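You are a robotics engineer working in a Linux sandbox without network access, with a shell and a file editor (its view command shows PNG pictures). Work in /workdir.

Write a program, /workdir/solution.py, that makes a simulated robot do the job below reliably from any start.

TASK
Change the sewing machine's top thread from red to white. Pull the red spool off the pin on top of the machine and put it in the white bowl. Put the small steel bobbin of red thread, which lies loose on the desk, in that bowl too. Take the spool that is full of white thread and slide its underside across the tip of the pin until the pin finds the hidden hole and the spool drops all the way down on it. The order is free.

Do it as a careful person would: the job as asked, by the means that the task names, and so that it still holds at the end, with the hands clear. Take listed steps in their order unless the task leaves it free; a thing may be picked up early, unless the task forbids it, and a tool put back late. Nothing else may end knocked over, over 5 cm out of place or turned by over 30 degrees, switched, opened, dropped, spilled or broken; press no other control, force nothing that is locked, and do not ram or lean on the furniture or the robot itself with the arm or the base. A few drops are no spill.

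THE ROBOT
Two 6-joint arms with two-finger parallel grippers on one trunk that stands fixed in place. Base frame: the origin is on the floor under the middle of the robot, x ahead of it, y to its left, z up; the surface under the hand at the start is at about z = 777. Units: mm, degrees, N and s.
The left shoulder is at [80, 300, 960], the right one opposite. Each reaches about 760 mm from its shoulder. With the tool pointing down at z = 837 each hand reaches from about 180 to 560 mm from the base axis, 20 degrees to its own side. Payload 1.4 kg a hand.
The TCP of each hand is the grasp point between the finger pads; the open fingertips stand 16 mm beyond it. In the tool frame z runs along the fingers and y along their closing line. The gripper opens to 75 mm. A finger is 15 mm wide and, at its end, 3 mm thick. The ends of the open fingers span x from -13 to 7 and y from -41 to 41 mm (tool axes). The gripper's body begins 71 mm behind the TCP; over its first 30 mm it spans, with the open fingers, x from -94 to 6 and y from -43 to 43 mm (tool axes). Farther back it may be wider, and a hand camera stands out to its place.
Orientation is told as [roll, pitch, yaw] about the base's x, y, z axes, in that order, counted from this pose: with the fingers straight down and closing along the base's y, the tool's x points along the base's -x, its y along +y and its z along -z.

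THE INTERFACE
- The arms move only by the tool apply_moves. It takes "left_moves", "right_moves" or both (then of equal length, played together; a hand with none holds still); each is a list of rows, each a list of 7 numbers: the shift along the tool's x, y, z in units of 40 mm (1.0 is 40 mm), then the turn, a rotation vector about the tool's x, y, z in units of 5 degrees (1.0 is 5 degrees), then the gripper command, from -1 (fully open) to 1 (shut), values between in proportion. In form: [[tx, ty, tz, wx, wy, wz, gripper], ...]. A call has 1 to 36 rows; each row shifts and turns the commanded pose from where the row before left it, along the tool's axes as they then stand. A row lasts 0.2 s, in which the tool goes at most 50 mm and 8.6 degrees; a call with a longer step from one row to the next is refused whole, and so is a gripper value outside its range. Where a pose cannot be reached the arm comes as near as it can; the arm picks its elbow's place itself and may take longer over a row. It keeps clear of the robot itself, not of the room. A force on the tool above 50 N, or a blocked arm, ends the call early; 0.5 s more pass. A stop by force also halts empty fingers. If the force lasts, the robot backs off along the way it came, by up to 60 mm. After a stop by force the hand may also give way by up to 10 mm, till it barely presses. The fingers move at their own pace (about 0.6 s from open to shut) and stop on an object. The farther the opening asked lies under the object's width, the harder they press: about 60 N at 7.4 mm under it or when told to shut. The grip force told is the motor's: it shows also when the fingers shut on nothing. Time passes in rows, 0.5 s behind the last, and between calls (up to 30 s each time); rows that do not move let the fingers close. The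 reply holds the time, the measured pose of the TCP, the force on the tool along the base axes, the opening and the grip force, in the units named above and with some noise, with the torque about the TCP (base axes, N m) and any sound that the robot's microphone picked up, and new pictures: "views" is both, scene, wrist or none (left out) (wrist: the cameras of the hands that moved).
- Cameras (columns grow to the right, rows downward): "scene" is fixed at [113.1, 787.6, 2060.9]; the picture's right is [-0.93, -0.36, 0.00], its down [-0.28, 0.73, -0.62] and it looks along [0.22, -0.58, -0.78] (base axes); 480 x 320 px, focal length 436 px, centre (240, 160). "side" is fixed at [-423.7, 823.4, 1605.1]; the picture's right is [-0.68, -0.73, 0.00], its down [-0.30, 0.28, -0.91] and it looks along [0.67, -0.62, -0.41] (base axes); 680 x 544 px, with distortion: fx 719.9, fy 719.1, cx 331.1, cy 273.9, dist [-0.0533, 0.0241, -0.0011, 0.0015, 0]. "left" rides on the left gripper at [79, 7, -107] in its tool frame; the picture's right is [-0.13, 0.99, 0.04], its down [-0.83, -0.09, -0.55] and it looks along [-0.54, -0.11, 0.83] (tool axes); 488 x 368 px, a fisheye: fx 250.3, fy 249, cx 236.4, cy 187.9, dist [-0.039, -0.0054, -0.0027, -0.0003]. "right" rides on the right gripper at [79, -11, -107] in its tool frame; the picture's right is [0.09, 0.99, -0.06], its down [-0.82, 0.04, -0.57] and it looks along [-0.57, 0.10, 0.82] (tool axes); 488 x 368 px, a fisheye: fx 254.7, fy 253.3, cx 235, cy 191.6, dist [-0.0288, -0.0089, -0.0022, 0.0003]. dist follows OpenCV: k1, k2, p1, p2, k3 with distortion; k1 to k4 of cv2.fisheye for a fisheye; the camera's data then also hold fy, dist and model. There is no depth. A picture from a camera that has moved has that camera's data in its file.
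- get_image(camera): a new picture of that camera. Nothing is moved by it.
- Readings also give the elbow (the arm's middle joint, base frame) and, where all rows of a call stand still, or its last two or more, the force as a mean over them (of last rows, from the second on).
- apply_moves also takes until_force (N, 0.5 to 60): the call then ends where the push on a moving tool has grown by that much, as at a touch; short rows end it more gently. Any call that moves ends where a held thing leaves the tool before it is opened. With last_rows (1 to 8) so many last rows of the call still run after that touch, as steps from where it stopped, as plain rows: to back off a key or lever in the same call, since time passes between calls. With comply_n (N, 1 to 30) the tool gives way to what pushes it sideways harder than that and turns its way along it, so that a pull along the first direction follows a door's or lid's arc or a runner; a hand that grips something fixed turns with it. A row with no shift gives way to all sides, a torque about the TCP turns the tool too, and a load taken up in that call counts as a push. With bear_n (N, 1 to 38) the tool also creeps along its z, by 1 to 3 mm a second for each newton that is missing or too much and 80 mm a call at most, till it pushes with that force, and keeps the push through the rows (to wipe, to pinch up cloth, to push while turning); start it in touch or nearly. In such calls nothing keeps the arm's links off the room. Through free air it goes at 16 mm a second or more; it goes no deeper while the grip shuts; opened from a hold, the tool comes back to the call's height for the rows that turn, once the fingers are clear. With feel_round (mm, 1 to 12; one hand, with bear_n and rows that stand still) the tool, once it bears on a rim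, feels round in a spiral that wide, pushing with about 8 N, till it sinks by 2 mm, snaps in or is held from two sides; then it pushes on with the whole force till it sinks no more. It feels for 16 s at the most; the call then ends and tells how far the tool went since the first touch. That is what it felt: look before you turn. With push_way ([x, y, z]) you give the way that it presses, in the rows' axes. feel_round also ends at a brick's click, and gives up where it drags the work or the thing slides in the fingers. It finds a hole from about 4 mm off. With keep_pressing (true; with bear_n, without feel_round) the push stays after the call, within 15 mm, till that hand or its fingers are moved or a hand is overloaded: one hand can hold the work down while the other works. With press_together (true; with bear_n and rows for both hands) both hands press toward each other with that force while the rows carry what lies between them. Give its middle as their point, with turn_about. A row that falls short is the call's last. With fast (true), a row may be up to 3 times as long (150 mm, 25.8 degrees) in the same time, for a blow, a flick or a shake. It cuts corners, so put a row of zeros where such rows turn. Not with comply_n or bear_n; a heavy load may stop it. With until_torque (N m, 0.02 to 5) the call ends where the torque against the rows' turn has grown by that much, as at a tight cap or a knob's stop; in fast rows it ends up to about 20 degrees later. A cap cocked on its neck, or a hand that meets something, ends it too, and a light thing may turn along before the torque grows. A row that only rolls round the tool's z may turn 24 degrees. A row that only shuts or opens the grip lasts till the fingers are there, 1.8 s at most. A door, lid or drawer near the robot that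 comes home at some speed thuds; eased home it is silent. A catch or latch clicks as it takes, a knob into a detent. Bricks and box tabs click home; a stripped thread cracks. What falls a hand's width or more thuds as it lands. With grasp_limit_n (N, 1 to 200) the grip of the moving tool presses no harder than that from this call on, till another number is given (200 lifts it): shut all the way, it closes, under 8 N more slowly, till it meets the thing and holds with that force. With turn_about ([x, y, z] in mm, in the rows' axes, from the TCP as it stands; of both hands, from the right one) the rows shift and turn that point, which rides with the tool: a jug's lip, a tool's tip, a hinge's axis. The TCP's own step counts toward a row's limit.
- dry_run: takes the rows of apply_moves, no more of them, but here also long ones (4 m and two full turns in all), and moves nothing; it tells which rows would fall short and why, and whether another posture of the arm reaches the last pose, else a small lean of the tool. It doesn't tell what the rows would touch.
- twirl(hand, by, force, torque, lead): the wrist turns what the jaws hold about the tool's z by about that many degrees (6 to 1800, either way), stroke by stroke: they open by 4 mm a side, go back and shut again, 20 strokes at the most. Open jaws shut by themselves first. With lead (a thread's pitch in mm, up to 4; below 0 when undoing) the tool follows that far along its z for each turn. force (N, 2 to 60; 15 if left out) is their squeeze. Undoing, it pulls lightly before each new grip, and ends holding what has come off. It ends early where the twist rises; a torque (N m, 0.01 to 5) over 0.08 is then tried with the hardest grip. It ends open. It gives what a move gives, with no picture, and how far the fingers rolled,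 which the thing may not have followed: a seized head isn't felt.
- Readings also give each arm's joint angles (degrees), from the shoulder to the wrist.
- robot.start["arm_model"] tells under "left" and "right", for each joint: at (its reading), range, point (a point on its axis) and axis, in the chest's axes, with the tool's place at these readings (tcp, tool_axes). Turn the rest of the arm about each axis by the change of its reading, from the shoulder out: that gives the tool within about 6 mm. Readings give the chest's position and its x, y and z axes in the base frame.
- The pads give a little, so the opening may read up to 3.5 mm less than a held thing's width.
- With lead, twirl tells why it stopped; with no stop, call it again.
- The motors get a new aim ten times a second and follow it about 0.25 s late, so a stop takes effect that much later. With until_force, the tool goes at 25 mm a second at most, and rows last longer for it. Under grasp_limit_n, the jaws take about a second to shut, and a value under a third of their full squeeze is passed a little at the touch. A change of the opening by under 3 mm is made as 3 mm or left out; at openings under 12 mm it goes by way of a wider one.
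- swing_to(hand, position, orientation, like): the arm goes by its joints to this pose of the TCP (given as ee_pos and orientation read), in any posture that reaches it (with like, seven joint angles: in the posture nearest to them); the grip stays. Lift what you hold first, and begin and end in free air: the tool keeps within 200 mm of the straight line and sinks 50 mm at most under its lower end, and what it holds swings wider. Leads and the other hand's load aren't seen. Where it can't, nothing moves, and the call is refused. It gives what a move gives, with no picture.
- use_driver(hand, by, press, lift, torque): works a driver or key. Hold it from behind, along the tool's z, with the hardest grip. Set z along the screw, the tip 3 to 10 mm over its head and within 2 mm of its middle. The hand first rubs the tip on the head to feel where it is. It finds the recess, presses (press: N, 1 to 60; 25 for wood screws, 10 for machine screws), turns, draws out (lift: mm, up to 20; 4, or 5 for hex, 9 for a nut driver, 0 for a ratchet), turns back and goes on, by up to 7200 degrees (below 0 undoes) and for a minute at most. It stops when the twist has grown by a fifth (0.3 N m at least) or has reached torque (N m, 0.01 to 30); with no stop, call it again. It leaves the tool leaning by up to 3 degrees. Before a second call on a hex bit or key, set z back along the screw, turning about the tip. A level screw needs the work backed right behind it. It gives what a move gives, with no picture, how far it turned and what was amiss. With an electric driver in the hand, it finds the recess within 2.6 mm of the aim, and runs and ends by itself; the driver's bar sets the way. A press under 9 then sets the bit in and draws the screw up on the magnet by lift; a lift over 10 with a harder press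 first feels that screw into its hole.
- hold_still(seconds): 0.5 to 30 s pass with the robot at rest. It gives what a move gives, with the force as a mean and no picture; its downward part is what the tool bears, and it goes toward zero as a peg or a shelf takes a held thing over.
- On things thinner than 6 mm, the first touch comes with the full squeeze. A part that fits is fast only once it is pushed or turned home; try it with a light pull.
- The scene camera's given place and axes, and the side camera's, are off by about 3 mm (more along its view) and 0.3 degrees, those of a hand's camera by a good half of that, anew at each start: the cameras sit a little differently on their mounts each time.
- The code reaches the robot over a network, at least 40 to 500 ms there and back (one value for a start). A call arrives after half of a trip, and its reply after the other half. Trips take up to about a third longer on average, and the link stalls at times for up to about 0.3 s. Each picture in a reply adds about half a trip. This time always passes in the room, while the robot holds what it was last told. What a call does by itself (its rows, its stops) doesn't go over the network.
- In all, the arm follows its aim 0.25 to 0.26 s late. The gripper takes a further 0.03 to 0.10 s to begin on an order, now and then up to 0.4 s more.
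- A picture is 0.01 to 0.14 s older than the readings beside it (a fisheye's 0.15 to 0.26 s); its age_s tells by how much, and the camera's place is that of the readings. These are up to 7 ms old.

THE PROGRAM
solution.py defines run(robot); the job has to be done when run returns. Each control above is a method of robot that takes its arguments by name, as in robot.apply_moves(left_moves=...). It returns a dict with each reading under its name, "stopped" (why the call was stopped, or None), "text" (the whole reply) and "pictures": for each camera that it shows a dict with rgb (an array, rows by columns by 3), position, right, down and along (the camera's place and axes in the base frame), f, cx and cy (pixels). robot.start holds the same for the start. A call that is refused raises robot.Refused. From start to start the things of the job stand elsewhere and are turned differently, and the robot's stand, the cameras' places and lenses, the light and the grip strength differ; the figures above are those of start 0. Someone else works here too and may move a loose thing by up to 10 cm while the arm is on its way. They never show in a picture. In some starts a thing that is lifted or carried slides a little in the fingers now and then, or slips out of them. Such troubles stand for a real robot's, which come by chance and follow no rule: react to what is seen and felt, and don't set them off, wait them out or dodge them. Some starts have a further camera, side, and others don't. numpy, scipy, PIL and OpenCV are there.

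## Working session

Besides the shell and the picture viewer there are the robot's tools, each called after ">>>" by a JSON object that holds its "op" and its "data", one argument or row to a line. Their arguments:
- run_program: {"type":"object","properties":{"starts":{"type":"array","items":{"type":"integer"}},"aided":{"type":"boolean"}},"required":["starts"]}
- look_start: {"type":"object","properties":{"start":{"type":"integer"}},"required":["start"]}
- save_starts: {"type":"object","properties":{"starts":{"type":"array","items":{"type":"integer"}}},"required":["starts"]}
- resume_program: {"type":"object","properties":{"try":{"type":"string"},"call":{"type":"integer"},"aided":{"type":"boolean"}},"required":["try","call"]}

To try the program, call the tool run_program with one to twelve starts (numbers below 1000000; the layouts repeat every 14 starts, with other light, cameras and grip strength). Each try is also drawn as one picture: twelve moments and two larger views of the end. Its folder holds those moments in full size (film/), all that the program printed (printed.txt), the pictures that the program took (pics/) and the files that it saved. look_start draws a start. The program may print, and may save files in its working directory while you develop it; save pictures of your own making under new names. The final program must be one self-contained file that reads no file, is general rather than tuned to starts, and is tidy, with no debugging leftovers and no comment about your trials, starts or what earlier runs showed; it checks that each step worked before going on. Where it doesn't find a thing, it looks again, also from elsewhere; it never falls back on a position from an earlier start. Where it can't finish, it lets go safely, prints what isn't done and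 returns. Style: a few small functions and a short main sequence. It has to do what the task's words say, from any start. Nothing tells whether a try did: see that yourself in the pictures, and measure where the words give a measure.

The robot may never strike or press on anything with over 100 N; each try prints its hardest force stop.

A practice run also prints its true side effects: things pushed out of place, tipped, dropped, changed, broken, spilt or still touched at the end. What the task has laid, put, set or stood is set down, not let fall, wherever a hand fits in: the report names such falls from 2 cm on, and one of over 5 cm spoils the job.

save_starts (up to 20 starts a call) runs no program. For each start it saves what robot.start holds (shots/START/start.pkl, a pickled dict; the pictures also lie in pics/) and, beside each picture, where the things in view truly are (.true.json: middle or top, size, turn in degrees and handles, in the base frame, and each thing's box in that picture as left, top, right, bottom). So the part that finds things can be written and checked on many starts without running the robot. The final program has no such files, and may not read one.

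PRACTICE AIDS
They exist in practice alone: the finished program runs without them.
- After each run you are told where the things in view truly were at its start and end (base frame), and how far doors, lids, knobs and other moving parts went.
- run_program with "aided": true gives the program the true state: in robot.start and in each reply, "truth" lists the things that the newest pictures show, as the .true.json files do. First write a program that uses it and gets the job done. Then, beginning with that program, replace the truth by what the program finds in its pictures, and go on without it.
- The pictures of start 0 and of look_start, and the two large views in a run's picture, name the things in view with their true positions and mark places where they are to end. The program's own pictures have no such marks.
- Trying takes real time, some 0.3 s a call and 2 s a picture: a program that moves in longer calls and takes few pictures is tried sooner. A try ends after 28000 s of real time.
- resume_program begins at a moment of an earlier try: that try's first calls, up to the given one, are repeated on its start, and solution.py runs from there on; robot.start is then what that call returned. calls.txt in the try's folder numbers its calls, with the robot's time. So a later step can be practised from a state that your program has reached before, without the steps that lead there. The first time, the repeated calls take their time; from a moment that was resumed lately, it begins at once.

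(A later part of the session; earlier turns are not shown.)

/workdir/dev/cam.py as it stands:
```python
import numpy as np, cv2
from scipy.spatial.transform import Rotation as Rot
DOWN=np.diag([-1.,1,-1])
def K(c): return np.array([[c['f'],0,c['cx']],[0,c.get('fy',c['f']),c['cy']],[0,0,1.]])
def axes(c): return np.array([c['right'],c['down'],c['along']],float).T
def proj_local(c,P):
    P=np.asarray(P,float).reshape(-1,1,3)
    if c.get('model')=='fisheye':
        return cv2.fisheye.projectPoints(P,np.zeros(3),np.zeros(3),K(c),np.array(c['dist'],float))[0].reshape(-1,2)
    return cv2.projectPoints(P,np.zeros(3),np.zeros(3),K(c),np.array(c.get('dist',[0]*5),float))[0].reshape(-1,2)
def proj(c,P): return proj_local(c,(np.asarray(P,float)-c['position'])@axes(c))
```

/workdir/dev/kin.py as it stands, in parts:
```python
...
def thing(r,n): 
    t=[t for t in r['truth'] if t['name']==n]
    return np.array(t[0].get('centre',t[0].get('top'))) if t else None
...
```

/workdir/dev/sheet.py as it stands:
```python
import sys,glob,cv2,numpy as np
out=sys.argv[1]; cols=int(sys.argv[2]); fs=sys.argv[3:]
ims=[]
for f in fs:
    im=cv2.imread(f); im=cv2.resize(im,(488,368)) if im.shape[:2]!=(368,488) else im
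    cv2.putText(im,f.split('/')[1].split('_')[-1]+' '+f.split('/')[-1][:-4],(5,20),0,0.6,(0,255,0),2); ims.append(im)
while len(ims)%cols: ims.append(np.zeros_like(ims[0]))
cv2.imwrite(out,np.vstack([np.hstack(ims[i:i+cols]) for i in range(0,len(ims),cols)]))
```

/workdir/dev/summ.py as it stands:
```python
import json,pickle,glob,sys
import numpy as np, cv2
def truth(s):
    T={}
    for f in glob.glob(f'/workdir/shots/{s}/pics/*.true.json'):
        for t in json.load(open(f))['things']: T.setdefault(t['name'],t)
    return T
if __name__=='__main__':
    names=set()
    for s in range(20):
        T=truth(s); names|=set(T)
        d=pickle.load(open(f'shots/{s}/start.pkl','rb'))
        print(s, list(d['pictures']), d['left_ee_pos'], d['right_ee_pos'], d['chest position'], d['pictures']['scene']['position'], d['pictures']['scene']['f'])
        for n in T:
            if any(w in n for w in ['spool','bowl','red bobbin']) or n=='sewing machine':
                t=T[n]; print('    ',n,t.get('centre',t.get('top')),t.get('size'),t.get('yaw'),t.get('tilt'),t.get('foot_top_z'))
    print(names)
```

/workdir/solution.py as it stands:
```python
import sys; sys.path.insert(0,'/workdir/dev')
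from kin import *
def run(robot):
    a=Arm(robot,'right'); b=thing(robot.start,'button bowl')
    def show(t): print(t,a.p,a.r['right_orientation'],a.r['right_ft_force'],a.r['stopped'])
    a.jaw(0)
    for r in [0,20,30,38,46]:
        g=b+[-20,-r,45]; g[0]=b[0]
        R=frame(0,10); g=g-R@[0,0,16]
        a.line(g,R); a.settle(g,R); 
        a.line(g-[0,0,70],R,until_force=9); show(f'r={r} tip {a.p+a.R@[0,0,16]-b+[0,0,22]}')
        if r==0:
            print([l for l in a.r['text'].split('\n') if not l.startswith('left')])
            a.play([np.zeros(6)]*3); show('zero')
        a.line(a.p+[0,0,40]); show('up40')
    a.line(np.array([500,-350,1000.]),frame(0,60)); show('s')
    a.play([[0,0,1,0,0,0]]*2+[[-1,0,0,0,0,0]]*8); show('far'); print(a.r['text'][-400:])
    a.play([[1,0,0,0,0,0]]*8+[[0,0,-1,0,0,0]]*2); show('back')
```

View /workdir/dev/s.png

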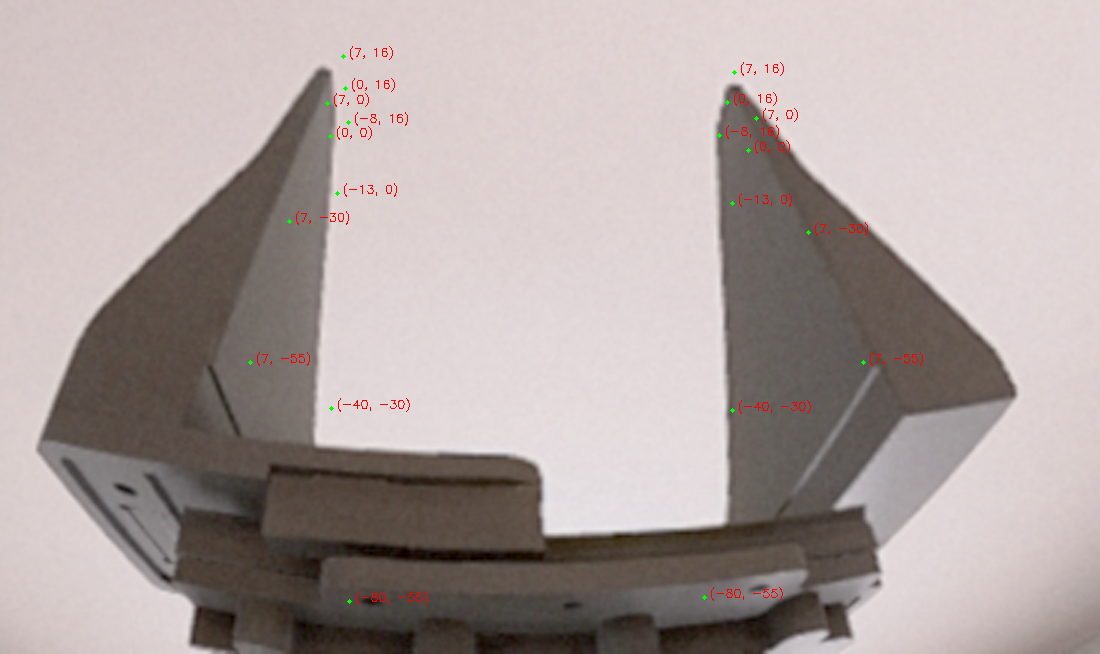

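>>> {"op": "run_program", "data": {
  "starts": [0],
  "aided": true
}}

```text
start 0: the program ran to its end; ended at 53 s after 31 calls; force stops 0; side effects: none; picture: runs/005_start0/film.png
truly, at the start (base frame, mm): red thread spool middle [607.0, 18.0, 1099.0], turned -2.0 degrees; button bowl middle [505.0, -251.0, 799.0], turned -78.0 degrees; red bobbin middle [454.0, -43.0, 783.0], turned 15.0 degrees; white thread spool middle [459.0, 370.0, 803.0], turned 83.0 degrees; spool pin top [607.0, 18.0, 1073.0], turned -2.0 degrees; bobbin cover middle [534.0, 286.0, 853.0], slid to 0.0 (shut 0.0, open 33.0); soft tape measure middle [329.0, 401.0, 778.0], its own corners [[316.0, -379.0, 778.0], [358.0, 1180.0, 778.0], [341.0, 1180.0, 778.0], [299.0, -379.0, 778.0]], 100% lying open; start button middle [543.0, 288.0, 954.0], slid to -0.0 (shut 0.0, open 3.0); reverse button middle [543.0, 288.0, 995.0], slid to -0.0 (shut 0.0, open 3.0); needle bar middle [608.0, 282.0, 921.0], slid to 0.1 (shut 0.0, open 29.0); presser foot middle [622.0, 283.0, 887.0], slid to 8.3 (shut 0.0, open 8.0); presser foot lever middle [623.0, 205.0, 957.0], turned to 38.0 degrees (shut 0.0, open 38.0); blue test strip middle [477.0, 533.0, 778.0], its own corners [[396.0, 480.0, 778.0], [562.0, 491.0, 778.0], [558.0, 584.0, 778.0], [392.0, 573.0, 778.0]], 100% lying open; sewing machine middle [600.0, 144.0, 951.0], turned -92.0 degrees; speed slider middle [502.0, 42.0, 824.0], slid to 0.0 (shut 0.0, open 42.0); sewing machine power switch middle [560.0, -59.0, 808.0], slid to 0.0 (shut 0.0, open 10.0)
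truly, at the end (base frame, mm): red thread spool middle [607.0, 18.0, 1099.0], turned -2.0 degrees; button bowl middle [478.0, -162.0, 799.0], turned -79.0 degrees; red bobbin middle [454.0, -43.0, 783.0], turned 15.0 degrees; white thread spool middle [459.0, 370.0, 803.0], turned 83.0 degrees; spool pin top [607.0, 18.0, 1073.0], turned -2.0 degrees; bobbin cover middle [534.0, 286.0, 853.0], slid to 0.0 (shut 0.0, open 33.0); soft tape measure middle [329.0, 401.0, 778.0], its own corners [[316.0, -379.0, 778.0], [358.0, 1180.0, 778.0], [341.0, 1180.0, 778.0], [299.0, -379.0, 778.0]], 100% lying open; start button middle [543.0, 288.0, 954.0], slid to -0.0 (shut 0.0, open 3.0); reverse button middle [543.0, 288.0, 995.0], slid to -0.0 (shut 0.0, open 3.0); needle bar middle [608.0, 282.0, 921.0], slid to 0.1 (shut 0.0, open 29.0); presser foot middle [622.0, 283.0, 887.0], slid to 8.3 (shut 0.0, open 8.0); presser foot lever middle [623.0, 205.0, 957.0], turned to 38.0 degrees (shut 0.0, open 38.0); blue test strip middle [477.0, 533.0, 778.0], its own corners [[396.0, 480.0, 778.0], [562.0, 491.0, 778.0], [558.0, 584.0, 778.0], [392.0, 573.0, 778.0]], 100% lying open; sewing machine middle [600.0, 144.0, 951.0], turned -92.0 degrees; speed slider middle [502.0, 42.0, 824.0], slid to 0.0 (shut 0.0, open 42.0); stitch length dial middle [517.0, 14.0, 917.0], turned to -20.0 degrees (shut -60.0, open 60.0)
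truly, parts that move: bobbin cover slides from 0 (shut) to 33 (open) mm: 0 at the start, 0 to 0 on the way, 0 at the end; start button slides from 0 (shut) to 3 (open) mm: -0 at the start, -0 to -0 on the way, -0 at the end; reverse button slides from 0 (shut) to 3 (open) mm: -0 at the start, -0 to -0 on the way, -0 at the end; needle bar slides from 0 (shut) to 29 (open) mm: 0.1 at the start, 0.1 to 0.1 on the way, 0.1 at the end; presser foot slides from 0 (shut) to 8 (open) mm: 8.3 at the start, 8.3 to 8.3 on the way, 8.3 at the end; presser foot lever turns from 0 (shut) to 38 (open) degrees: 38 at the start, 38 to 38 on the way, 38 at the end; speed slider slides from 0 (shut) to 42 (open) mm: 0 at the start, 0 to 0 on the way, 0 at the end; sewing machine power switch slides from 0 (shut) to 10 (open) mm: 0 at the start, 0 to 0 on the way, 0 at the end
r=0 tip [ 4.8 -0.2  2.9] [ 506.9 -251.2  795.6] [0.2, -10.6, -0.3] [0.8, -0.1, 2.0] None
['clock: 8.1', 'right_ee_pos: [506.9, -251.2, 795.6]', 'right_orientation: [0.2, -10.6, -0.3]', 'right_ft_force: [0.8, -0.1, 2.0]', 'right_wrist_torque: [0.01, 0.06, -0.02]', 'right_finger_gap: 0.0', 'right_finger_force: 46.1', 'right_joint angles: [6.0, 47.9, 0.0, 78.4, 43.1, 91.0, 6.2]', 'right_elbow: [275.0, -277.2, 1136.8]', "right joints allow a turn about the tool's z of: [110.0, -130.0]", 'chest position: [-0.1, -0.0, 960.1]', 'chest axes: [[1.0, 0.0, 0.0], [0.0, 1.0, 0.0], [0.0, 0.0, 1.0]]']
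zero [ 506.9 -251.2  795.6] [0.2, -10.6, -0.3] [1.5, 0.1, 1.2] None
up40 [ 500.3 -252.3  819. ] [-0.2, -8.6, -0.3] [0.7, 0.8, -2.5] None
r=20 tip [  3.9 -20.3   6.6] [ 505.8 -271.4  799.3] [0.2, -11.2, 0.0] [-0.9, -0.1, 0.8] None
up40 [ 500.6 -271.3  824.2] [0.1, -9.4, 0.1] [1.1, 1.0, -2.6] None
r=30 tip [  0.7 -29.    3.5] [ 502.8 -280.   796.2] [0.0, -10.4, -0.1] [-0.1, 0.2, 0.5] None
up40 [ 495.4 -281.3  823. ] [-0.1, -8.8, -0.2] [0.0, -0.3, -3.1] None
r=38 tip [  3.9 -38.8   6.4] [ 505.8 -289.9  799.1] [0.2, -11.3, -0.1] [0.6, -0.5, 0.9] None
up40 [ 500.4 -289.4  825.1] [0.1, -9.4, -0.1] [-0.6, 0.3, -3.6] None
r=46 tip [  8.8 -46.5  10.1] [ 510.5 -297.5  802.8] [0.0, -11.9, -0.1] [2.8, 0.1, 1.2] None
up40 [ 505.3 -299.1  830.8] [0.0, -10.3, 0.0] [-0.6, 0.3, -2.9] None
s [ 502.7 -350.8 1004.8] [0.3, -60.5, 0.0] [2.5, 0.0, 0.8] None
far [ 660.  -348.4 1142.7] [0.2, -61.7, 0.5] [0.0, -0.5, 2.7] None

right_joint angles: [-6.0, 47.6, 0.0, 17.6, 53.3, 84.1, -3.1]
right_elbow: [274.1, -322.0, 1138.0]
right hand out of reach, approached as far as the arm can: row 7 (row 7: the arm is stretched; short by 11.0 mm and 0.0 degrees)
right joints allow a turn about the tool's z of: [120.0, -110.0]
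chest position: [-0.2, -0.0, 960.1]
chest axes: [[1.0, 0.0, 0.0001], [0.0, 1.0, 0.0], [-0.0001, 0.0, 1.0]]
back [ 443.3 -350.   893.9] [0.5, -61.9, -0.5] [3.9, 0.0, -1.9] None
```

>>> {"op": "save_starts", "data": {
  "starts": [20,21,22,23,24,25,26,27,28,29,30,31,32,33,34,35,36,37,38,39]
}}

```text
shots/20: start.pkl, pics/000_scene.true.json, pics/000_right.true.json, pics/000_left.true.json, pics/000_side.true.json
shots/21: start.pkl, pics/000_scene.true.json, pics/000_right.true.json, pics/000_left.true.json, pics/000_side.true.json
shots/22: start.pkl, pics/000_scene.true.json, pics/000_right.true.json, pics/000_left.true.json, pics/000_side.true.json
shots/23: start.pkl, pics/000_scene.true.json, pics/000_right.true.json, pics/000_left.true.json, pics/000_side.true.json
shots/24: start.pkl, pics/000_scene.true.json, pics/000_right.true.json, pics/000_left.true.json, pics/000_side.true.json
shots/25: start.pkl, pics/000_scene.true.json, pics/000_right.true.json, pics/000_left.true.json, pics/000_side.true.json
shots/26: start.pkl, pics/000_scene.true.json, pics/000_right.true.json, pics/000_left.true.json, pics/000_side.true.json
shots/27: start.pkl, pics/000_scene.true.json, pics/000_right.true.json, pics/000_left.true.json, pics/000_side.true.json
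shots/28: start.pkl, pics/000_scene.true.json, pics/000_right.true.json, pics/000_left.true.json, pics/000_side.true.json
shots/29: start.pkl, pics/000_scene.true.json, pics/000_right.true.json, pics/000_left.true.json, pics/000_side.true.json
shots/30: start.pkl, pics/000_scene.true.json, pics/000_right.true.json, pics/000_left.true.json, pics/000_side.true.json
shots/31: start.pkl, pics/000_scene.true.json, pics/000_right.true.json, pics/000_left.true.json, pics/000_side.true.json
shots/32: start.pkl, pics/000_scene.true.json, pics/000_right.true.json, pics/000_left.true.json, pics/000_side.true.json
shots/33: start.pkl, pics/000_scene.true.json, pics/000_right.true.json, pics/000_left.true.json, pics/000_side.true.json
shots/34: start.pkl, pics/000_scene.true.json, pics/000_right.true.json, pics/000_left.true.json, pics/000_side.true.json
shots/35: start.pkl, pics/000_scene.true.json, pics/000_right.true.json, pics/000_left.true.json, pics/000_side.true.json
shots/36: start.pkl, pics/000_scene.true.json, pics/000_right.true.json, pics/000_left.true.json, pics/000_side.true.json
shots/37: start.pkl, pics/000_scene.true.json, pics/000_right.true.json, pics/000_left.true.json, pics/000_side.true.json
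shots/38: start.pkl, pics/000_scene.true.json, pics/000_right.true.json, pics/000_left.true.json, pics/000_side.true.json
shots/39: start.pkl, pics/000_scene.true.json, pics/000_right.true.json, pics/000_left.true.json, pics/000_side.true.json
```

>>> {"op": "save_starts", "data": {
  "starts": [40,41,42,43,44,45,46,47,48,49,50,51,52,53,54,55,56,57,58,59]
}}

```text
shots/40: start.pkl, pics/000_scene.true.json, pics/000_right.true.json, pics/000_left.true.json, pics/000_side.true.json
shots/41: start.pkl, pics/000_scene.true.json, pics/000_right.true.json, pics/000_left.true.json, pics/000_side.true.json
shots/42: start.pkl, pics/000_scene.true.json, pics/000_right.true.json, pics/000_left.true.json, pics/000_side.true.json
shots/43: start.pkl, pics/000_scene.true.json, pics/000_right.true.json, pics/000_left.true.json, pics/000_side.true.json
shots/44: start.pkl, pics/000_scene.true.json, pics/000_right.true.json, pics/000_left.true.json, pics/000_side.true.json
shots/45: start.pkl, pics/000_scene.true.json, pics/000_right.true.json, pics/000_left.true.json, pics/000_side.true.json
shots/46: start.pkl, pics/000_scene.true.json, pics/000_right.true.json, pics/000_left.true.json, pics/000_side.true.json
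shots/47: start.pkl, pics/000_scene.true.json, pics/000_right.true.json, pics/000_left.true.json, pics/000_side.true.json
shots/48: start.pkl, pics/000_scene.true.json, pics/000_right.true.json, pics/000_left.true.json, pics/000_side.true.json
shots/49: start.pkl, pics/000_scene.true.json, pics/000_right.true.json, pics/000_left.true.json, pics/000_side.true.json
shots/50: start.pkl, pics/000_scene.true.json, pics/000_right.true.json, pics/000_left.true.json, pics/000_side.true.json
shots/51: start.pkl, pics/000_scene.true.json, pics/000_right.true.json, pics/000_left.true.json, pics/000_side.true.json
shots/52: start.pkl, pics/000_scene.true.json, pics/000_right.true.json, pics/000_left.true.json, pics/000_side.true.json
shots/53: start.pkl, pics/000_scene.true.json, pics/000_right.true.json, pics/000_left.true.json, pics/000_side.true.json
shots/54: start.pkl, pics/000_scene.true.json, pics/000_right.true.json, pics/000_left.true.json, pics/000_side.true.json
shots/55: start.pkl, pics/000_scene.true.json, pics/000_right.true.json, pics/000_left.true.json, pics/000_side.true.json
shots/56: start.pkl, pics/000_scene.true.json, pics/000_right.true.json, pics/000_left.true.json, pics/000_side.true.json
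shots/57: start.pkl, pics/000_scene.true.json, pics/000_right.true.json, pics/000_left.true.json, pics/000_side.true.json
shots/58: start.pkl, pics/000_scene.true.json, pics/000_right.true.json, pics/000_left.true.json, pics/000_side.true.json
shots/59: start.pkl, pics/000_scene.true.json, pics/000_right.true.json, pics/000_left.true.json, pics/000_side.true.json
```

>>> {"op": "save_starts", "data": {
  "starts": [60,61,62,63,64,65,66,67,68,69,70,71,72,73,74,75,76,77,78,79]
}}

```text
shots/60: start.pkl, pics/000_scene.true.json, pics/000_right.true.json, pics/000_left.true.json, pics/000_side.true.json
shots/61: start.pkl, pics/000_scene.true.json, pics/000_right.true.json, pics/000_left.true.json, pics/000_side.true.json
shots/62: start.pkl, pics/000_scene.true.json, pics/000_right.true.json, pics/000_left.true.json, pics/000_side.true.json
shots/63: start.pkl, pics/000_scene.true.json, pics/000_right.true.json, pics/000_left.true.json, pics/000_side.true.json
shots/64: start.pkl, pics/000_scene.true.json, pics/000_right.true.json, pics/000_left.true.json, pics/000_side.true.json
shots/65: start.pkl, pics/000_scene.true.json, pics/000_right.true.json, pics/000_left.true.json, pics/000_side.true.json
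shots/66: start.pkl, pics/000_scene.true.json, pics/000_right.true.json, pics/000_left.true.json, pics/000_side.true.json
shots/67: start.pkl, pics/000_scene.true.json, pics/000_right.true.json, pics/000_left.true.json, pics/000_side.true.json
shots/68: start.pkl, pics/000_scene.true.json, pics/000_right.true.json, pics/000_left.true.json, pics/000_side.true.json
shots/69: start.pkl, pics/000_scene.true.json, pics/000_right.true.json, pics/000_left.true.json, pics/000_side.true.json
shots/70: start.pkl, pics/000_scene.true.json, pics/000_right.true.json, pics/000_left.true.json, pics/000_side.true.json
shots/71: start.pkl, pics/000_scene.true.json, pics/000_right.true.json, pics/000_left.true.json, pics/000_side.true.json
shots/72: start.pkl, pics/000_scene.true.json, pics/000_right.true.json, pics/000_left.true.json, pics/000_side.true.json
shots/73: start.pkl, pics/000_scene.true.json, pics/000_right.true.json, pics/000_left.true.json, pics/000_side.true.json
shots/74: start.pkl, pics/000_scene.true.json, pics/000_right.true.json, pics/000_left.true.json, pics/000_side.true.json
shots/75: start.pkl, pics/000_scene.true.json, pics/000_right.true.json, pics/000_left.true.json, pics/000_side.true.json
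shots/76: start.pkl, pics/000_scene.true.json, pics/000_right.true.json, pics/000_left.true.json, pics/000_side.true.json
shots/77: start.pkl, pics/000_scene.true.json, pics/000_right.true.json, pics/000_left.true.json, pics/000_side.true.json
shots/78: start.pkl, pics/000_scene.true.json, pics/000_right.true.json, pics/000_left.true.json, pics/000_side.true.json
shots/79: start.pkl, pics/000_scene.true.json, pics/000_right.true.json, pics/000_left.true.json, pics/000_side.true.json
```

>>> {"op": "save_starts", "data": {
  "starts": [80,81,82,83,84,85,86,87,88,89,90,91,92,93,94,95,96,97,98,99]
}}

```text
shots/80: start.pkl, pics/000_scene.true.json, pics/000_right.true.json, pics/000_left.true.json, pics/000_side.true.json
shots/81: start.pkl, pics/000_scene.true.json, pics/000_right.true.json, pics/000_left.true.json, pics/000_side.true.json
shots/82: start.pkl, pics/000_scene.true.json, pics/000_right.true.json, pics/000_left.true.json, pics/000_side.true.json
shots/83: start.pkl, pics/000_scene.true.json, pics/000_right.true.json, pics/000_left.true.json, pics/000_side.true.json
shots/84: start.pkl, pics/000_scene.true.json, pics/000_right.true.json, pics/000_left.true.json, pics/000_side.true.json
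shots/85: start.pkl, pics/000_scene.true.json, pics/000_right.true.json, pics/000_left.true.json, pics/000_side.true.json
shots/86: start.pkl, pics/000_scene.true.json, pics/000_right.true.json, pics/000_left.true.json, pics/000_side.true.json
shots/87: start.pkl, pics/000_scene.true.json, pics/000_right.true.json, pics/000_left.true.json, pics/000_side.true.json
shots/88: start.pkl, pics/000_scene.true.json, pics/000_right.true.json, pics/000_left.true.json, pics/000_side.true.json
shots/89: start.pkl, pics/000_scene.true.json, pics/000_right.true.json, pics/000_left.true.json, pics/000_side.true.json
shots/90: start.pkl, pics/000_scene.true.json, pics/000_right.true.json, pics/000_left.true.json, pics/000_side.true.json
shots/91: start.pkl, pics/000_scene.true.json, pics/000_right.true.json, pics/000_left.true.json, pics/000_side.true.json
shots/92: start.pkl, pics/000_scene.true.json, pics/000_right.true.json, pics/000_left.true.json, pics/000_side.true.json
shots/93: start.pkl, pics/000_scene.true.json, pics/000_right.true.json, pics/000_left.true.json, pics/000_side.true.json
shots/94: start.pkl, pics/000_scene.true.json, pics/000_right.true.json, pics/000_left.true.json, pics/000_side.true.json
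shots/95: start.pkl, pics/000_scene.true.json, pics/000_right.true.json, pics/000_left.true.json, pics/000_side.true.json
shots/96: start.pkl, pics/000_scene.true.json, pics/000_right.true.json, pics/000_left.true.json, pics/000_side.true.json
shots/97: start.pkl, pics/000_scene.true.json, pics/000_right.true.json, pics/000_left.true.json, pics/000_side.true.json
shots/98: start.pkl, pics/000_scene.true.json, pics/000_right.true.json, pics/000_left.true.json, pics/000_side.true.json
shots/99: start.pkl, pics/000_scene.true.json, pics/000_right.true.json, pics/000_left.true.json, pics/000_side.true.json
```

```bash
cd /workdir
cat > dev/col.py <<'E'
import sys,pickle; sys.path.insert(0,'/workdir/dev')
from cam import *
from summ import truth
np.set_printoptions(precision=2,suppress=True,linewidth=200)
def site(s):
    T=truth(s%14); pin=np.array(T['spool pin']['top']); yaw=T['spool pin']['yaw']; desk=T['button bowl']['foot_top_z'][0]; sc=(pin[2]-desk)/286
    return np.array([pin[0],pin[1],desk]),yaw,sc
if __name__=='__main__':
    out={}; kinds=set()
    for s in range(100):
        d=pickle.load(open(f'shots/{s}/start.pkl','rb')); c=d['pictures']['scene']; o,yaw,sc=site(s)
        kinds.add(tuple((k,v.get('model'),v['rgb'].shape[:2]) for k,v in d['pictures'].items()))
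        T=truth(s)
        for n in ['white thread spool','red bobbin','button bowl','red thread spool']:
            if n in T and T[n]['centre']!=truth(s%14)[n]['centre']: print('differs',s,n)
        Rm=Rot.from_euler('z',yaw,degrees=True).as_matrix()
        im=c['rgb'].astype(np.float32); lum=im.min(2); m=(lum>np.percentile(lum,85))&(im.max(2)<250)
        w=np.median(im[m],0) if m.any() else np.ones(3); L=np.log(im*w.mean()/w+12)
        def at(P,rad,key=None):
            u=np.int32(np.round(proj(c,o+sc*Rm@P)[0])); p=L[max(u[1]-rad,0):u[1]+rad+1,max(u[0]-rad,0):u[0]+rad+1].reshape(-1,3)
            if len(p)<9: return [np.nan]*3
            if key is not None: p=p[np.argsort(-(p@key))[:20]]
            p=np.median(p,0); return [p[0]-p[1],p[1]-p[2],p[1]]
        out.setdefault('red',[]).append(at([0,0,311],8,[1,-1,0])); out.setdefault('wood',[]).append(at([150,-250,0],8)); out.setdefault('top',[]).append(at([-5,140,283],3))
        out.setdefault('green',[]).append(at([-5,305,275],12,[-1,1,0])); out.setdefault('wb',[]).append([np.log(w[0]/w[1]),np.log(w[1]/w[2]),0])
        out.setdefault('cam',[]).append((c['position']-o)@Rm)
    print(kinds)
    for k,v in out.items(): print(k); print(np.nanpercentile(np.array(v),[0,5,50,95,100],axis=0).T)
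    print(np.argsort(np.array(out['red'])[:,0])[:6],np.sort(np.array(out['red'])[:,0])[:6])
E
python3 dev/col.py
```

```text
{(('scene', None, (320, 480)), ('right', 'fisheye', (368, 488)), ('left', 'fisheye', (368, 488)), ('side', 'radial', (544, 680)))}
red
[[-0.05  0.55  0.84  1.04  1.15]
 [-0.36 -0.29  0.01  0.42  0.73]
 [ 3.29  3.63  4.08  4.43  5.18]]
wood
[[-0.08 -0.03  0.23  0.31  0.33]
 [-0.06 -0.03  0.21  0.36  0.44]
 [ 3.87  4.27  4.79  5.44  5.56]]
top
[[-0.14 -0.1  -0.03  0.02  0.13]
 [-0.18 -0.14 -0.05  0.02  0.11]
 [ 3.7   5.36  5.53  5.6   5.63]]
green
[[-0.4  -0.34 -0.25 -0.03  0.  ]
 [-0.08 -0.04  0.04  0.12  0.17]
 [ 3.95  4.5   5.04  5.38  5.6 ]]
wb
[[-0.14 -0.04  0.05  0.13  0.15]
 [-0.04 -0.01  0.08  0.18  0.22]
 [ 0.    0.    0.    0.    0.  ]]
cam
[[-1123.59  -834.98   -38.91   154.67   190.53]
 [ -995.13  -732.07  -180.49   999.38  1176.57]
 [  449.     817.19  1074.15  1354.8   1515.1 ]]
[18 40 96 82 54 68] [-0.05  0.1   0.13  0.15  0.26  0.56]
```

```bash
cd /workdir; python3 dev/sheet.py dev/s.png 3 $(for s in 18 40 96 82 54 68; do echo shots/$s/pics/000_scene.png; done)
```

```text
(no output)
```

View /workdir/dev/s.png

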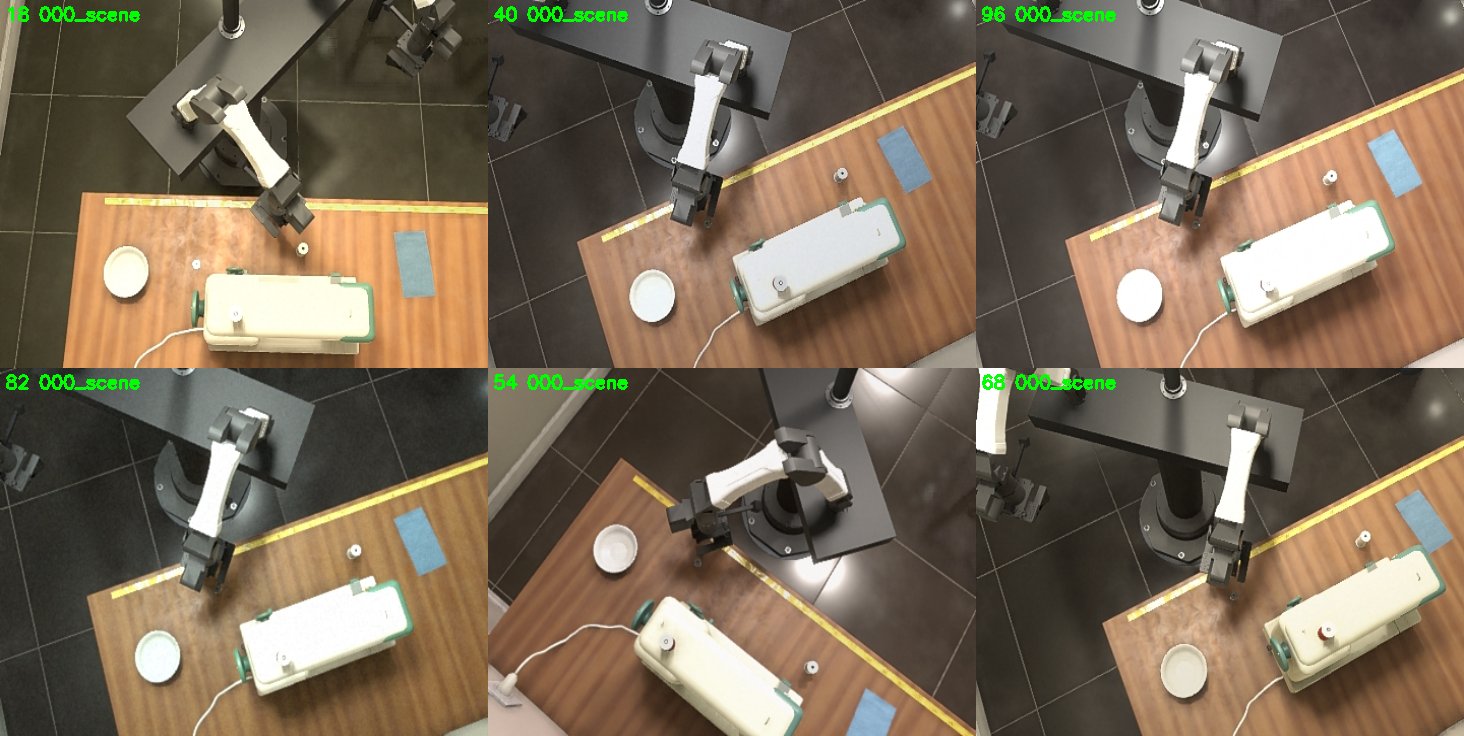

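```bash
cd /workdir; mkdir -p src
cat > src/a_vision.py <<'E'
"""Change a sewing machine's top thread from red to white.

Units are mm and degrees. A pose is a 4x4 matrix; most functions also take stacks of them.
Shapes are given at their nominal size and are multiplied by the measured scale.
"""
from dataclasses import dataclass

import cv2
import numpy as np
from numpy.linalg import inv, norm
from scipy.optimize import least_squares
from scipy.spatial.transform import Rotation

RNG = np.random.default_rng(0)
X, Y, Z = np.eye(3)


class Trouble(Exception):
    """A step did not work."""


# ---------------------------------------------------------------- geometry

def unit(vectors):
    return vectors / (norm(vectors, axis=-1, keepdims=True) + 1e-9)


def ramp(values, low, high):
    return np.clip((values - low) / (high - low), 0, 1)


def grid(*ranges):
    """All combinations of the ranges, one in each row."""
    return np.stack(np.meshgrid(*ranges, indexing="ij"), -1).reshape(-1, len(ranges)).astype(float)


def shift(offsets):
    poses = np.tile(np.eye(4), np.shape(offsets)[:-1] + (1, 1))
    poses[..., :3, 3] = offsets
    return poses


def turn(axis, degrees):
    matrices = Rotation.from_rotvec(np.outer(degrees, axis), degrees=True).as_matrix()
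    poses = np.tile(np.eye(4), np.shape(degrees) + (1, 1))
    poses[..., :3, :3] = matrices.reshape(np.shape(degrees) + (3, 3))
    return poses


def rise(heights):
    return shift(np.multiply.outer(heights, Z))


def origin(poses):
    return poses[..., :3, 3]


def placed(poses, points):
    """Rows of points, carried from the poses' own axes into the outer ones."""
    return points @ np.swapaxes(poses[..., :3, :3], -1, -2) + poses[..., None, :3, 3]


def maximise(score, spread, samples, rounds=30):
    """The best score within +-spread and where it lies: a random scan, then evolution."""
    crowd = RNG.uniform(-1, 1, (samples, len(spread))) * spread
    crowd[0] = 0
    marks = score(crowd)
    for _ in range(rounds):
        best = np.argsort(-marks)[:25]
        a, b, c = crowd[RNG.choice(best, (3, 50))]
        young = np.clip(a + 0.7 * (b - c), -np.array(spread), spread)
        crowd, marks = np.vstack([crowd[best], young]), np.r_[marks[best], score(young)]
    return marks.max(), crowd[marks.argmax()]


# ---------------------------------------------------------------- pictures

PALE, REDDISH, DARK = np.diag([4.0, 3.0, 3.0])
WHITE, GREEN, RED, WOOD = range(4)


class View:
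    """A picture with its camera. Its layers tell how pale, reddish and dark each pixel is."""

    def __init__(self, picture, correction=np.eye(4)):
        pose = shift(picture["position"])
        pose[:3, :3] = np.transpose([picture[axis] for axis in ("right", "down", "along")])
        self.pose, self.picture = correction @ pose, picture
        rgb = np.float32(picture["rgb"])
        lowest = np.where(rgb.max(2) < 250, rgb.min(2), 0)
        white = np.median(rgb[lowest >= np.percentile(lowest, 95)], 0) + 1
        rgb = cv2.GaussianBlur(rgb, (0, 0), 0.7) * white.mean() / white
        r, g, b = cv2.split(np.log(rgb + 20))
        self.layers = cv2.merge([b - r, r - g, -(r + g + b) / 3])

    def project(self, points):
        lens = self.picture
        local = (points - origin(self.pose)) @ self.pose[:3, :3]
        aside = np.hypot(local[..., 0], local[..., 1]) + 1e-9
        radius, terms = np.arctan2(aside, local[..., 2]), list(lens.get("dist", []))
        if lens.get("model") != "fisheye":
            radius, terms = np.tan(np.minimum(radius, 1)), terms[:2]
        radius = np.minimum(radius, 1.5)
        radius *= np.polyval(terms[::-1] + [1], radius ** 2)
        focal = lens["f"], lens.get("fy", lens["f"])
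        return local[..., :2] * (radius / aside)[..., None] * focal + (lens["cx"], lens["cy"])

    def sample(self, pixels):
        """The layers at these pixels; not a number outside the picture."""
        rows = np.float32(pixels - 0.5).reshape(len(pixels), -1, 2)
        values = cv2.remap(self.layers, rows, None, cv2.INTER_LINEAR, borderValue=[np.nan] * 3)
        return values.reshape(pixels.shape[:-1] + (3,))

    def colours(self, points):
        """How white, green, red and wooden these points look, each from 0 to 1."""
        pale, reddish, dark = np.moveaxis(self.sample(self.project(points)), -1, 0)
        green, red, wood = ramp(-reddish, 0.06, 0.2), ramp(reddish, 0.35, 0.6), ramp(-pale, 0.12, 0.35)
        return np.stack([(1 - green) * (1 - wood) * ramp(-dark, 4.4, 5.2), green, red, wood], -1)


# ---------------------------------------------------------------- the things

def loop(radii, angles, heights):
    """A closed line on a body of revolution, through five corners. Angle 0 faces the camera."""
    radius, angle, height = (np.interp(np.linspace(0, 4, 33), range(5), np.broadcast_to(corners, 5))
                             for corners in (radii, np.radians(angles), heights))
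    return np.c_[radius * np.cos(angle), radius * np.sin(angle), height]


def disc(radius, height):
    return loop(radius, [0, 90, 180, 270, 360], height)


def band(radius, half):
    return loop(radius, [86, -86, -86, 86, 86], np.multiply(half, [1, 1, -1, -1, 1]))


def outline(radius, half):
    return loop(radius, [86, 274, 274, 446, 446], np.multiply(half, [1, 1, -1, -1, 1]))


@dataclass(frozen=True, eq=False)
class Thing:
    """A body of revolution about its z; its patches are (border, how it differs from around)."""
    name: str
    radius: float
    half: float
    patches: tuple


RED_SPOOL = Thing("red spool", 13.5, 25.1, ((band(12.8, 22), REDDISH),))
WHITE_SPOOL = Thing("white spool", 13.5, 25.1, ((outline(13.2, 25.1), PALE), (disc(4, 25.1), DARK)))
BOBBIN = Thing("bobbin", 10.2, 5.8,
               ((disc(10.2, 5.8), PALE), (disc(3, 5.8), DARK), (band(9.3, 5), REDDISH)))
BOWL = Thing("bowl", 59.5, 20.7, ((disc(59.5, 20), PALE),))
PIN = Thing("pin", 2.5, 23, ((outline(2.5, 23), DARK),))


def likeness(view, thing, scale, centres, axes):
    """How well the picture shows the thing's borders at each centre and axis, from 0 to 1."""
    to_eye = origin(view.pose) - centres
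    axes = np.where(np.sum(axes * to_eye, 1, keepdims=True) < 0, -axes, axes)
    across = unit(np.cross(axes, to_eye))
    frames = scale * np.stack([np.cross(across, axes), across, axes], 1)
    total, weights = 0, 1e-9
    for border, contrast in thing.patches:
        pixels = view.project(centres[:, None] + border @ frames)
        middle, step = (pixels[:, 1:] + pixels[:, :-1]) / 2, np.diff(pixels, axis=1)
        inward, length = unit(step[..., ::-1] * [1, -1]), norm(step, axis=-1) + 1e-9
        change = np.nan_to_num(view.sample(middle + 1.3 * inward) - view.sample(middle - 1.3 * inward))
        edge = np.maximum(change @ contrast, 0) + np.minimum(2 * abs(change[..., 2]), 0.3)
        weight = np.sqrt(np.maximum(-np.sum(np.sum(middle * inward, -1) * length, 1), 0))
        total = total + weight * np.average(edge / (edge + 0.7), 1, length)
        weights = weights + weight
    return total / weights


def fit(view, thing, scale, guess, spread, samples=400):
    """Likeness and pose of the thing, sought along the guess's x, y, z and turned about its y."""
    def score(steps):
        poses = guess @ shift(steps[:, :3]) @ turn(Y, steps[:, 3])
        return likeness(view, thing, scale, origin(poses), poses[:, :3, 2])

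    mark, step = maximise(score, spread, samples)
    return mark, guess @ shift(step[:3]) @ turn(Y, step[3])


# The machine's frame lies on the desk under the pin: x to its back, y to its needle end.
PIN_FOOT = 286
DESK_HEIGHT = 750
MACHINE_BOXES = np.array([
    [(-97, -72, 0), (75, 312, 74)],       # bed
    [(-78, -66, 74), (55, 65, 272)],      # column
    [(-64, -60, 135), (48, 312, 284)],    # arm and head
    [(-75, 220, 74), (20, 312, 230)],     # needle and buttons
    [(-97, -32, 110), (-78, 16, 237)],    # dials
    [(-50, -99, 189), (30, -66, 269)],    # hand wheel
    [(-108, -30, 35), (-97, 270, 76)]])   # slider and cover handle
MACHINE_PAINT = [  # points, the way they face, their colour
    (grid([-45, -8, 30], [-45, 50, 110, 170, 220, 270], [283]), Z, WHITE),
    (grid([-50, -30, -8, 15, 35], [304, 308], [279]), Z, GREEN),
    (grid([-45, -8, 30], [312], [150, 210, 265]), Y, GREEN),
    (grid([-25, -10, 5], [-92], [255, 262]), Z, GREEN),
    (grid([-35, -10, 15], [-97], [215, 240]), -Y, GREEN),
    (grid([-93], [-20, 4], [135, 213]), -X, GREEN),
    (grid([0], [0], [300, 306, 312, 318]), Z, RED),
    (grid([-97], range(-50, 300, 42), [8]), -X, WHITE),
    (grid([-105], range(-50, 300, 42), [0]), -X, WOOD),
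    (grid([90], range(-50, 300, 68), [0]), X, WOOD),
    (grid([-80, -30, 50], [-90], [0]), -Y, WOOD),
    (grid([-80, -10, 60], [325], [0]), Y, WOOD)]


def machine_likeness(views, frames, scales):
    """How well the machine's colours appear in the views for each frame and scale."""
    marks = 0
    for view in views:
        for points, facing, colour in MACHINE_PAINT:
            points = placed(frames, np.multiply.outer(scales, points))
            faces_eye = np.einsum("npk,nk->np", origin(view.pose) - points, frames[:, :3, :3] @ facing) > 0
            marks = marks + np.nansum((view.colours(points)[..., colour] - 0.3) * faces_eye, 1)
    return marks


def find_machine(views):
    """The machine's rough frame and scale, sought all over the room ahead of the robot."""
    def unpack(steps):
        bearing, distance, yaw, scale = (steps + [0, 720, 0, 1]).T
        return turn(Z, bearing) @ shift(np.outer(distance, X)) @ turn(Z, yaw) @ rise(DESK_HEIGHT * scale), scale

    trials = [maximise(lambda steps: machine_likeness(views, *unpack(steps)), [70, 280, 45, 0.1], 20000, 50)
              for _ in range(3)]
    frames, scales = unpack(max(trials, key=lambda trial: trial[0])[1][None])
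    return frames[0], scales[0]
E
cat > dev/t_machine.py <<'E'
import sys,pickle,time; sys.path[:0]=['/workdir/dev','/workdir/src']
from a_vision import *
from col import site
np.set_printoptions(precision=1,suppress=True,linewidth=200)
cams=sys.argv[1].split(','); E=[]; t=time.time()
for s in range(100):
    d=pickle.load(open(f'shots/{s}/start.pkl','rb')); o,yaw,sc=site(s)
    V=[View(d['pictures'][c]) for c in cams]
    F,k=find_machine(V); T=shift(o)@turn(Z,yaw)
    e=np.r_[origin(F)+Z*311*k-o-Z*311*sc,np.degrees(np.arctan2(F[1,0],F[0,0]))-yaw,100*(k/sc-1)]; E.append(e)
    if norm(e[:3])>30 or abs(e[3])>4: print(s,e,machine_likeness(V,np.array([F,T]),np.array([k,sc])))
print(np.percentile(E,[0,5,50,95,100],axis=0),(time.time()-t)/100)
E
(python3 dev/t_machine.py scene > /tmp/a.txt &  python3 dev/t_machine.py scene,side > /tmp/b.txt; wait); cat /tmp/a.txt /tmp/b.txt
```

```text
0 [ 12.1 -18.5 -36.3   0.3  -3.2] [26.9 13.1]
1 [ -7.6 -16.7 -29.    0.2  -2.9] [25.9 13.2]
2 [ 27.6  31.6 -55.9  -3.   -4.4] [25.4 18.9]
3 [ 10.1 -24.5 -33.3  -4.4  -2.9] [28.6 14.7]
4 [ -1.2  17.3 -34.2   0.5  -3.1] [27.9 18.3]
6 [ 14.   21.4 -35.   -0.2  -3. ] [28.9 24.6]
7 [-12.   37.7 -51.5   1.6  -4.2] [19.9 16.1]
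8 [  0.3 306.8 -67.   29.1  -6.1] [16.5 15.4]
9 [-23.8  13.  -52.   -0.   -4.1] [26. 19.]
11 [ 13.9 -23.5 -29.3  -0.9  -3.3] [24.4 13.6]
12 [  5.6 -10.3 -31.4   3.5  -2.9] [29.1 14.9]
13 [ -7.1  37.  -39.3   1.7  -3.8] [17.2 14.7]
14 [ 43.3 -28.4 -25.2   0.7  -2.2] [32.1 16. ]
16 [ -8.8 -47.3 -30.8  -0.6  -2.2] [44.5 24.9]
17 [162.5  48.3 -14.   46.4  -0.9] [22.6  9.9]
18 [287.6 450.3 -71.5   6.9  -6.3] [14.   5.4]
19 [ 16.6  16.7 -21.1   0.9  -2.6] [25.9 18.7]
20 [ 10.5  12.  -29.2   1.3  -2.5] [28.1 22.1]
21 [ -8.5  34.5 -52.6  -0.5  -4.3] [26.8 22.9]
22 [420.  -60.4 107.9 -44.5  11.2] [14.   9.7]
23 [ -76.1   56.2 -157.1    9.6  -13.6] [22.6 16.2]
24 [ -3.   21.1 -24.3   0.3  -2.9] [26.3 22. ]
25 [361.3  79.7  57.7  -0.    5.4] [15.9  6.5]
27 [ -4.8  28.5 -63.    5.2  -5.9] [29.3 16.2]
29 [  2.8 -37.2 -35.1   4.6  -3.5] [25.8 18.7]
30 [-20.5 -31.9 -34.7   0.1  -2.6] [36.8 16.2]
31 [ 18.6  11.  -33.2  -1.1  -2.9] [20.9  9. ]
32 [ 16.5  15.8 -30.8   1.6  -2.7] [31.  21.3]
33 [ -5.7   6.  -31.1   0.4  -3.6] [24.  14.2]
34 [ 23.2  27.9 -95.   -4.3  -8.4] [26.5 17.1]
35 [ -9.2  28.4 -52.4   8.4  -4.3] [24.1 14.5]
36 [ 36.2 -16.1 -38.9  -0.8  -3.3] [22.4 10.6]
37 [  3.7  36.4 -37.6   1.2  -2.8] [34.3 23.6]
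38 [ 10.1 -27.5 -16.7   0.5  -2.1] [20.1 13.9]
39 [ -7.4 -16.8 -29.3  -2.8  -3.3] [26.6 12. ]
40 [ -6.2   1.7 -33.5   0.7  -3.1] [26.  10.7]
41 [  7.   33.3 -46.2   7.3  -4.4] [23.1 16.6]
42 [  8.4 -33.1 -36.3   0.5  -3.2] [31.9 18.6]
44 [ 24.3  30.4 -68.2   7.   -5.5] [29.6 20. ]
45 [  6.9  10.5 -33.2  -0.7  -2.9] [33.3 14. ]
46 [  9.    8.8 -35.7  -3.5  -3.2] [26.2 17.5]
48 [ 15.4  17.1 -31.1  -0.1  -2.7] [28.  20.6]
49 [-12.6  36.9 -33.9   8.6  -2.4] [23.5 19.7]
50 [ 24.7 -34.1 -13.6  -1.1  -0.8] [32.7 17.2]
51 [-20.1  27.2 -55.4   2.4  -4.4] [28.9 17.9]
52 [ 379.2 -205.2   24.6    0.7    2.1] [15.   8.9]
53 [327.4  65.7 139.2  -0.1  13.5] [16.   0.5]
54 [ -9.6 -16.8 -33.3   2.6  -3.1] [19.2 13.5]
55 [ -0.1  25.6 -66.   10.3  -6.2] [24.5 11.8]
56 [ 12.4 -12.7 -46.7   0.3  -4.2] [32.5 15.4]
57 [ -5.4 -24.1 -23.9  -2.8  -2.4] [24.3 20. ]
58 [ 35.7  31.3 -56.2  -3.5  -4.5] [25.5 14.9]
59 [ -99.  -124.2   62.9    1.5    6.9] [14.2 10.7]
60 [ 18.6  25.7 -63.3  -0.5  -5.6] [23.8 18.6]
61 [  4.4   0.2 -30.    0.3  -3.4] [38.7 21.8]
62 [ 23.5  14.5 -39.7   0.6  -3.4] [34.9 23.3]
63 [-15.9  50.4 -49.   -0.8  -4. ] [26.4 23.2]
64 [-234.1 -408.6  122.7  -90.9   12.6] [15.9  9.7]
65 [-12.9  42.1 -65.6   1.5  -5.3] [33.2 21.1]
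67 [ 13.4   6.9 -42.7  -0.4  -4.7] [33.4 13.3]
68 [-18.1   5.5 -37.9   1.   -3.5] [24.9 12.3]
69 [  1.6 -23.5 -29.6   1.2  -3. ] [38.2 26.1]
71 [ -4.  -17.7 -25.7   0.1  -2.6] [31.3 21.4]
72 [ 22.2  31.5 -55.2  -0.4  -4.4] [26.6 20. ]
73 [343.6 203.  140.3  -0.1  14.8] [14.6 10.2]
74 [ 29.   27.9 -36.7   5.5  -3.3] [22.2 16.9]
76 [ 30.7  34.4 -86.    9.5  -7.6] [24.8 15.3]
77 [  1.9  19.4 -36.9  -0.1  -2.7] [22.7 17.8]
78 [ 27.9 -23.  -26.6  -0.9  -2.1] [22.7 15.2]
79 [-39.5  55.2 -54.2   1.7  -4.3] [34.  19.8]
80 [-100.8  110.4  165.   -22.6   16.4] [15.  17.2]
81 [ 12.3 -16.9 -17.9   8.8  -2.2] [25.5 13.4]
82 [ -3.5   3.9 -31.    0.1  -2.9] [22.6  9.8]
83 [ -3.1  38.1 -40.3   2.   -3.9] [22.7 20.5]
84 [ -5.7 -15.  -28.6  -1.3  -2.5] [25.2 15.4]
85 [  4.8 -43.7 -45.4   4.5  -4.5] [25.1 18.4]
86 [-24.3 -23.6 -26.8   0.4  -1.9] [35.8 19.1]
87 [ 355.  -371.9   69.5   -0.2    7.6] [18.  13.6]
90 [-18.5 -31.2 -29.    0.4  -2.5] [37.  24.4]
91 [ -0.9  33.4 -50.9  -0.8  -4.1] [24.6 15.1]
92 [  0.2 -31.2 -32.6  -1.1  -2.7] [25.4 20.5]
93 [ 22.6  51.1 -34.3  -0.1  -2.5] [32.9 21.1]
94 [ -0.5  18.1 -24.3   0.8  -2.9] [27.1 22.8]
95 [ -9.3 -38.4 -38.6  -2.2  -4.3] [23.3 17.7]
96 [ -5.9   4.8 -33.1   0.7  -3.1] [18.5  7.7]
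97 [  2.9  33.6 -81.   -4.6  -7.5] [21.9 15.3]
98 [ 25.1 -28.9 -32.    0.8  -2.8] [32.2 19.1]
99 [-10.3 -26.5 -34.7  -1.9  -3.5] [22.  16.1]
[[-234.1 -408.6 -157.1  -90.9  -13.6]
 [ -25.   -48.   -68.3   -4.3   -6.2]
 [   3.5    5.1  -33.1    0.4   -2.9]
 [ 328.2   66.4   71.5    8.8    7.8]
 [ 420.   450.3  165.    46.4   16.4]] 0.762217047214508
3 [ 326.8 -133.9  175.4   -0.4   18.4] [31.3 18.2]
4 [ -0.8  -4.  -14.9   5.9  -1.4] [45.9 36.5]
5 [402.3 285.2 -31.4  51.7  -3.6] [27.  29.3]
16 [-10.6 -31.9 -13.8   1.6  -0.7] [61.3 47.4]
19 [365.9  30.8  48.2   0.2   4.4] [30.3 29.2]
22 [162.   14.2 -15.7  34.9  -1. ] [25.2 29. ]
29 [ -1.9 -14.6  -3.    4.3  -0.4] [41.6 36.1]
35 [ 1.9 -5.4 -5.8 -5.2  0.4] [44.9 36.5]
39 [  7.6 -15.6 -22.8   8.6  -2.7] [37.4 20.4]
40 [ -5.8   0.7 -30.8  -0.1  -2.9] [43.  25.2]
45 [  7.2  11.3 -33.3  -0.   -2.9] [44.7 30.1]
50 [ 26.8 -30.1  -7.4   2.9  -0.2] [52.9 45.4]
53 [ 358.6 -213.9   -2.6   -0.1   -0.7] [21.6 14.7]
54 [26.  -1.8  1.   4.7 -0.1] [44.3 36.2]
59 [ 18.4 -63.6 -26.8   0.6  -2.2] [20.2 17.8]
64 [ 376.  -130.9   40.6   -0.8    4.5] [30.5 17.3]
73 [ 30.1  16.5 -24.2  -0.5  -1.9] [44.4 25.8]
78 [ 26.9 -23.7 -25.7   4.7  -2. ] [30.8 29.2]
79 [-10.4  28.2 -23.3   2.1  -1.5] [53.9 41. ]
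80 [ 382.5 -151.6  -11.9    0.8   -1.6] [24.5 31.6]
85 [-2.8 -0.2 -5.6  5.3 -0.6] [42.8 34.3]
90 [-14.4 -26.9 -18.6  -0.3  -1.6] [68.  49.1]
92 [  2.  -28.4 -24.9  -1.1  -1.9] [42.  38.9]
93 [ 6.1  6.9 -0.3 -7.6  0.6] [44.  39.9]
97 [  1.2  -2.9 -12.3  -6.8  -1.4] [42.7 36.2]
[[ -15.2 -213.9  -33.3   -7.6   -3.6]
 [ -10.4  -33.5  -26.9   -2.9   -2.7]
 [   3.6   -5.    -7.7    0.5   -0.6]
 [ 328.4   14.3    7.4    4.8    1.1]
 [ 402.3  285.2  175.4   51.7   18.4]] 1.4188230228424072
```

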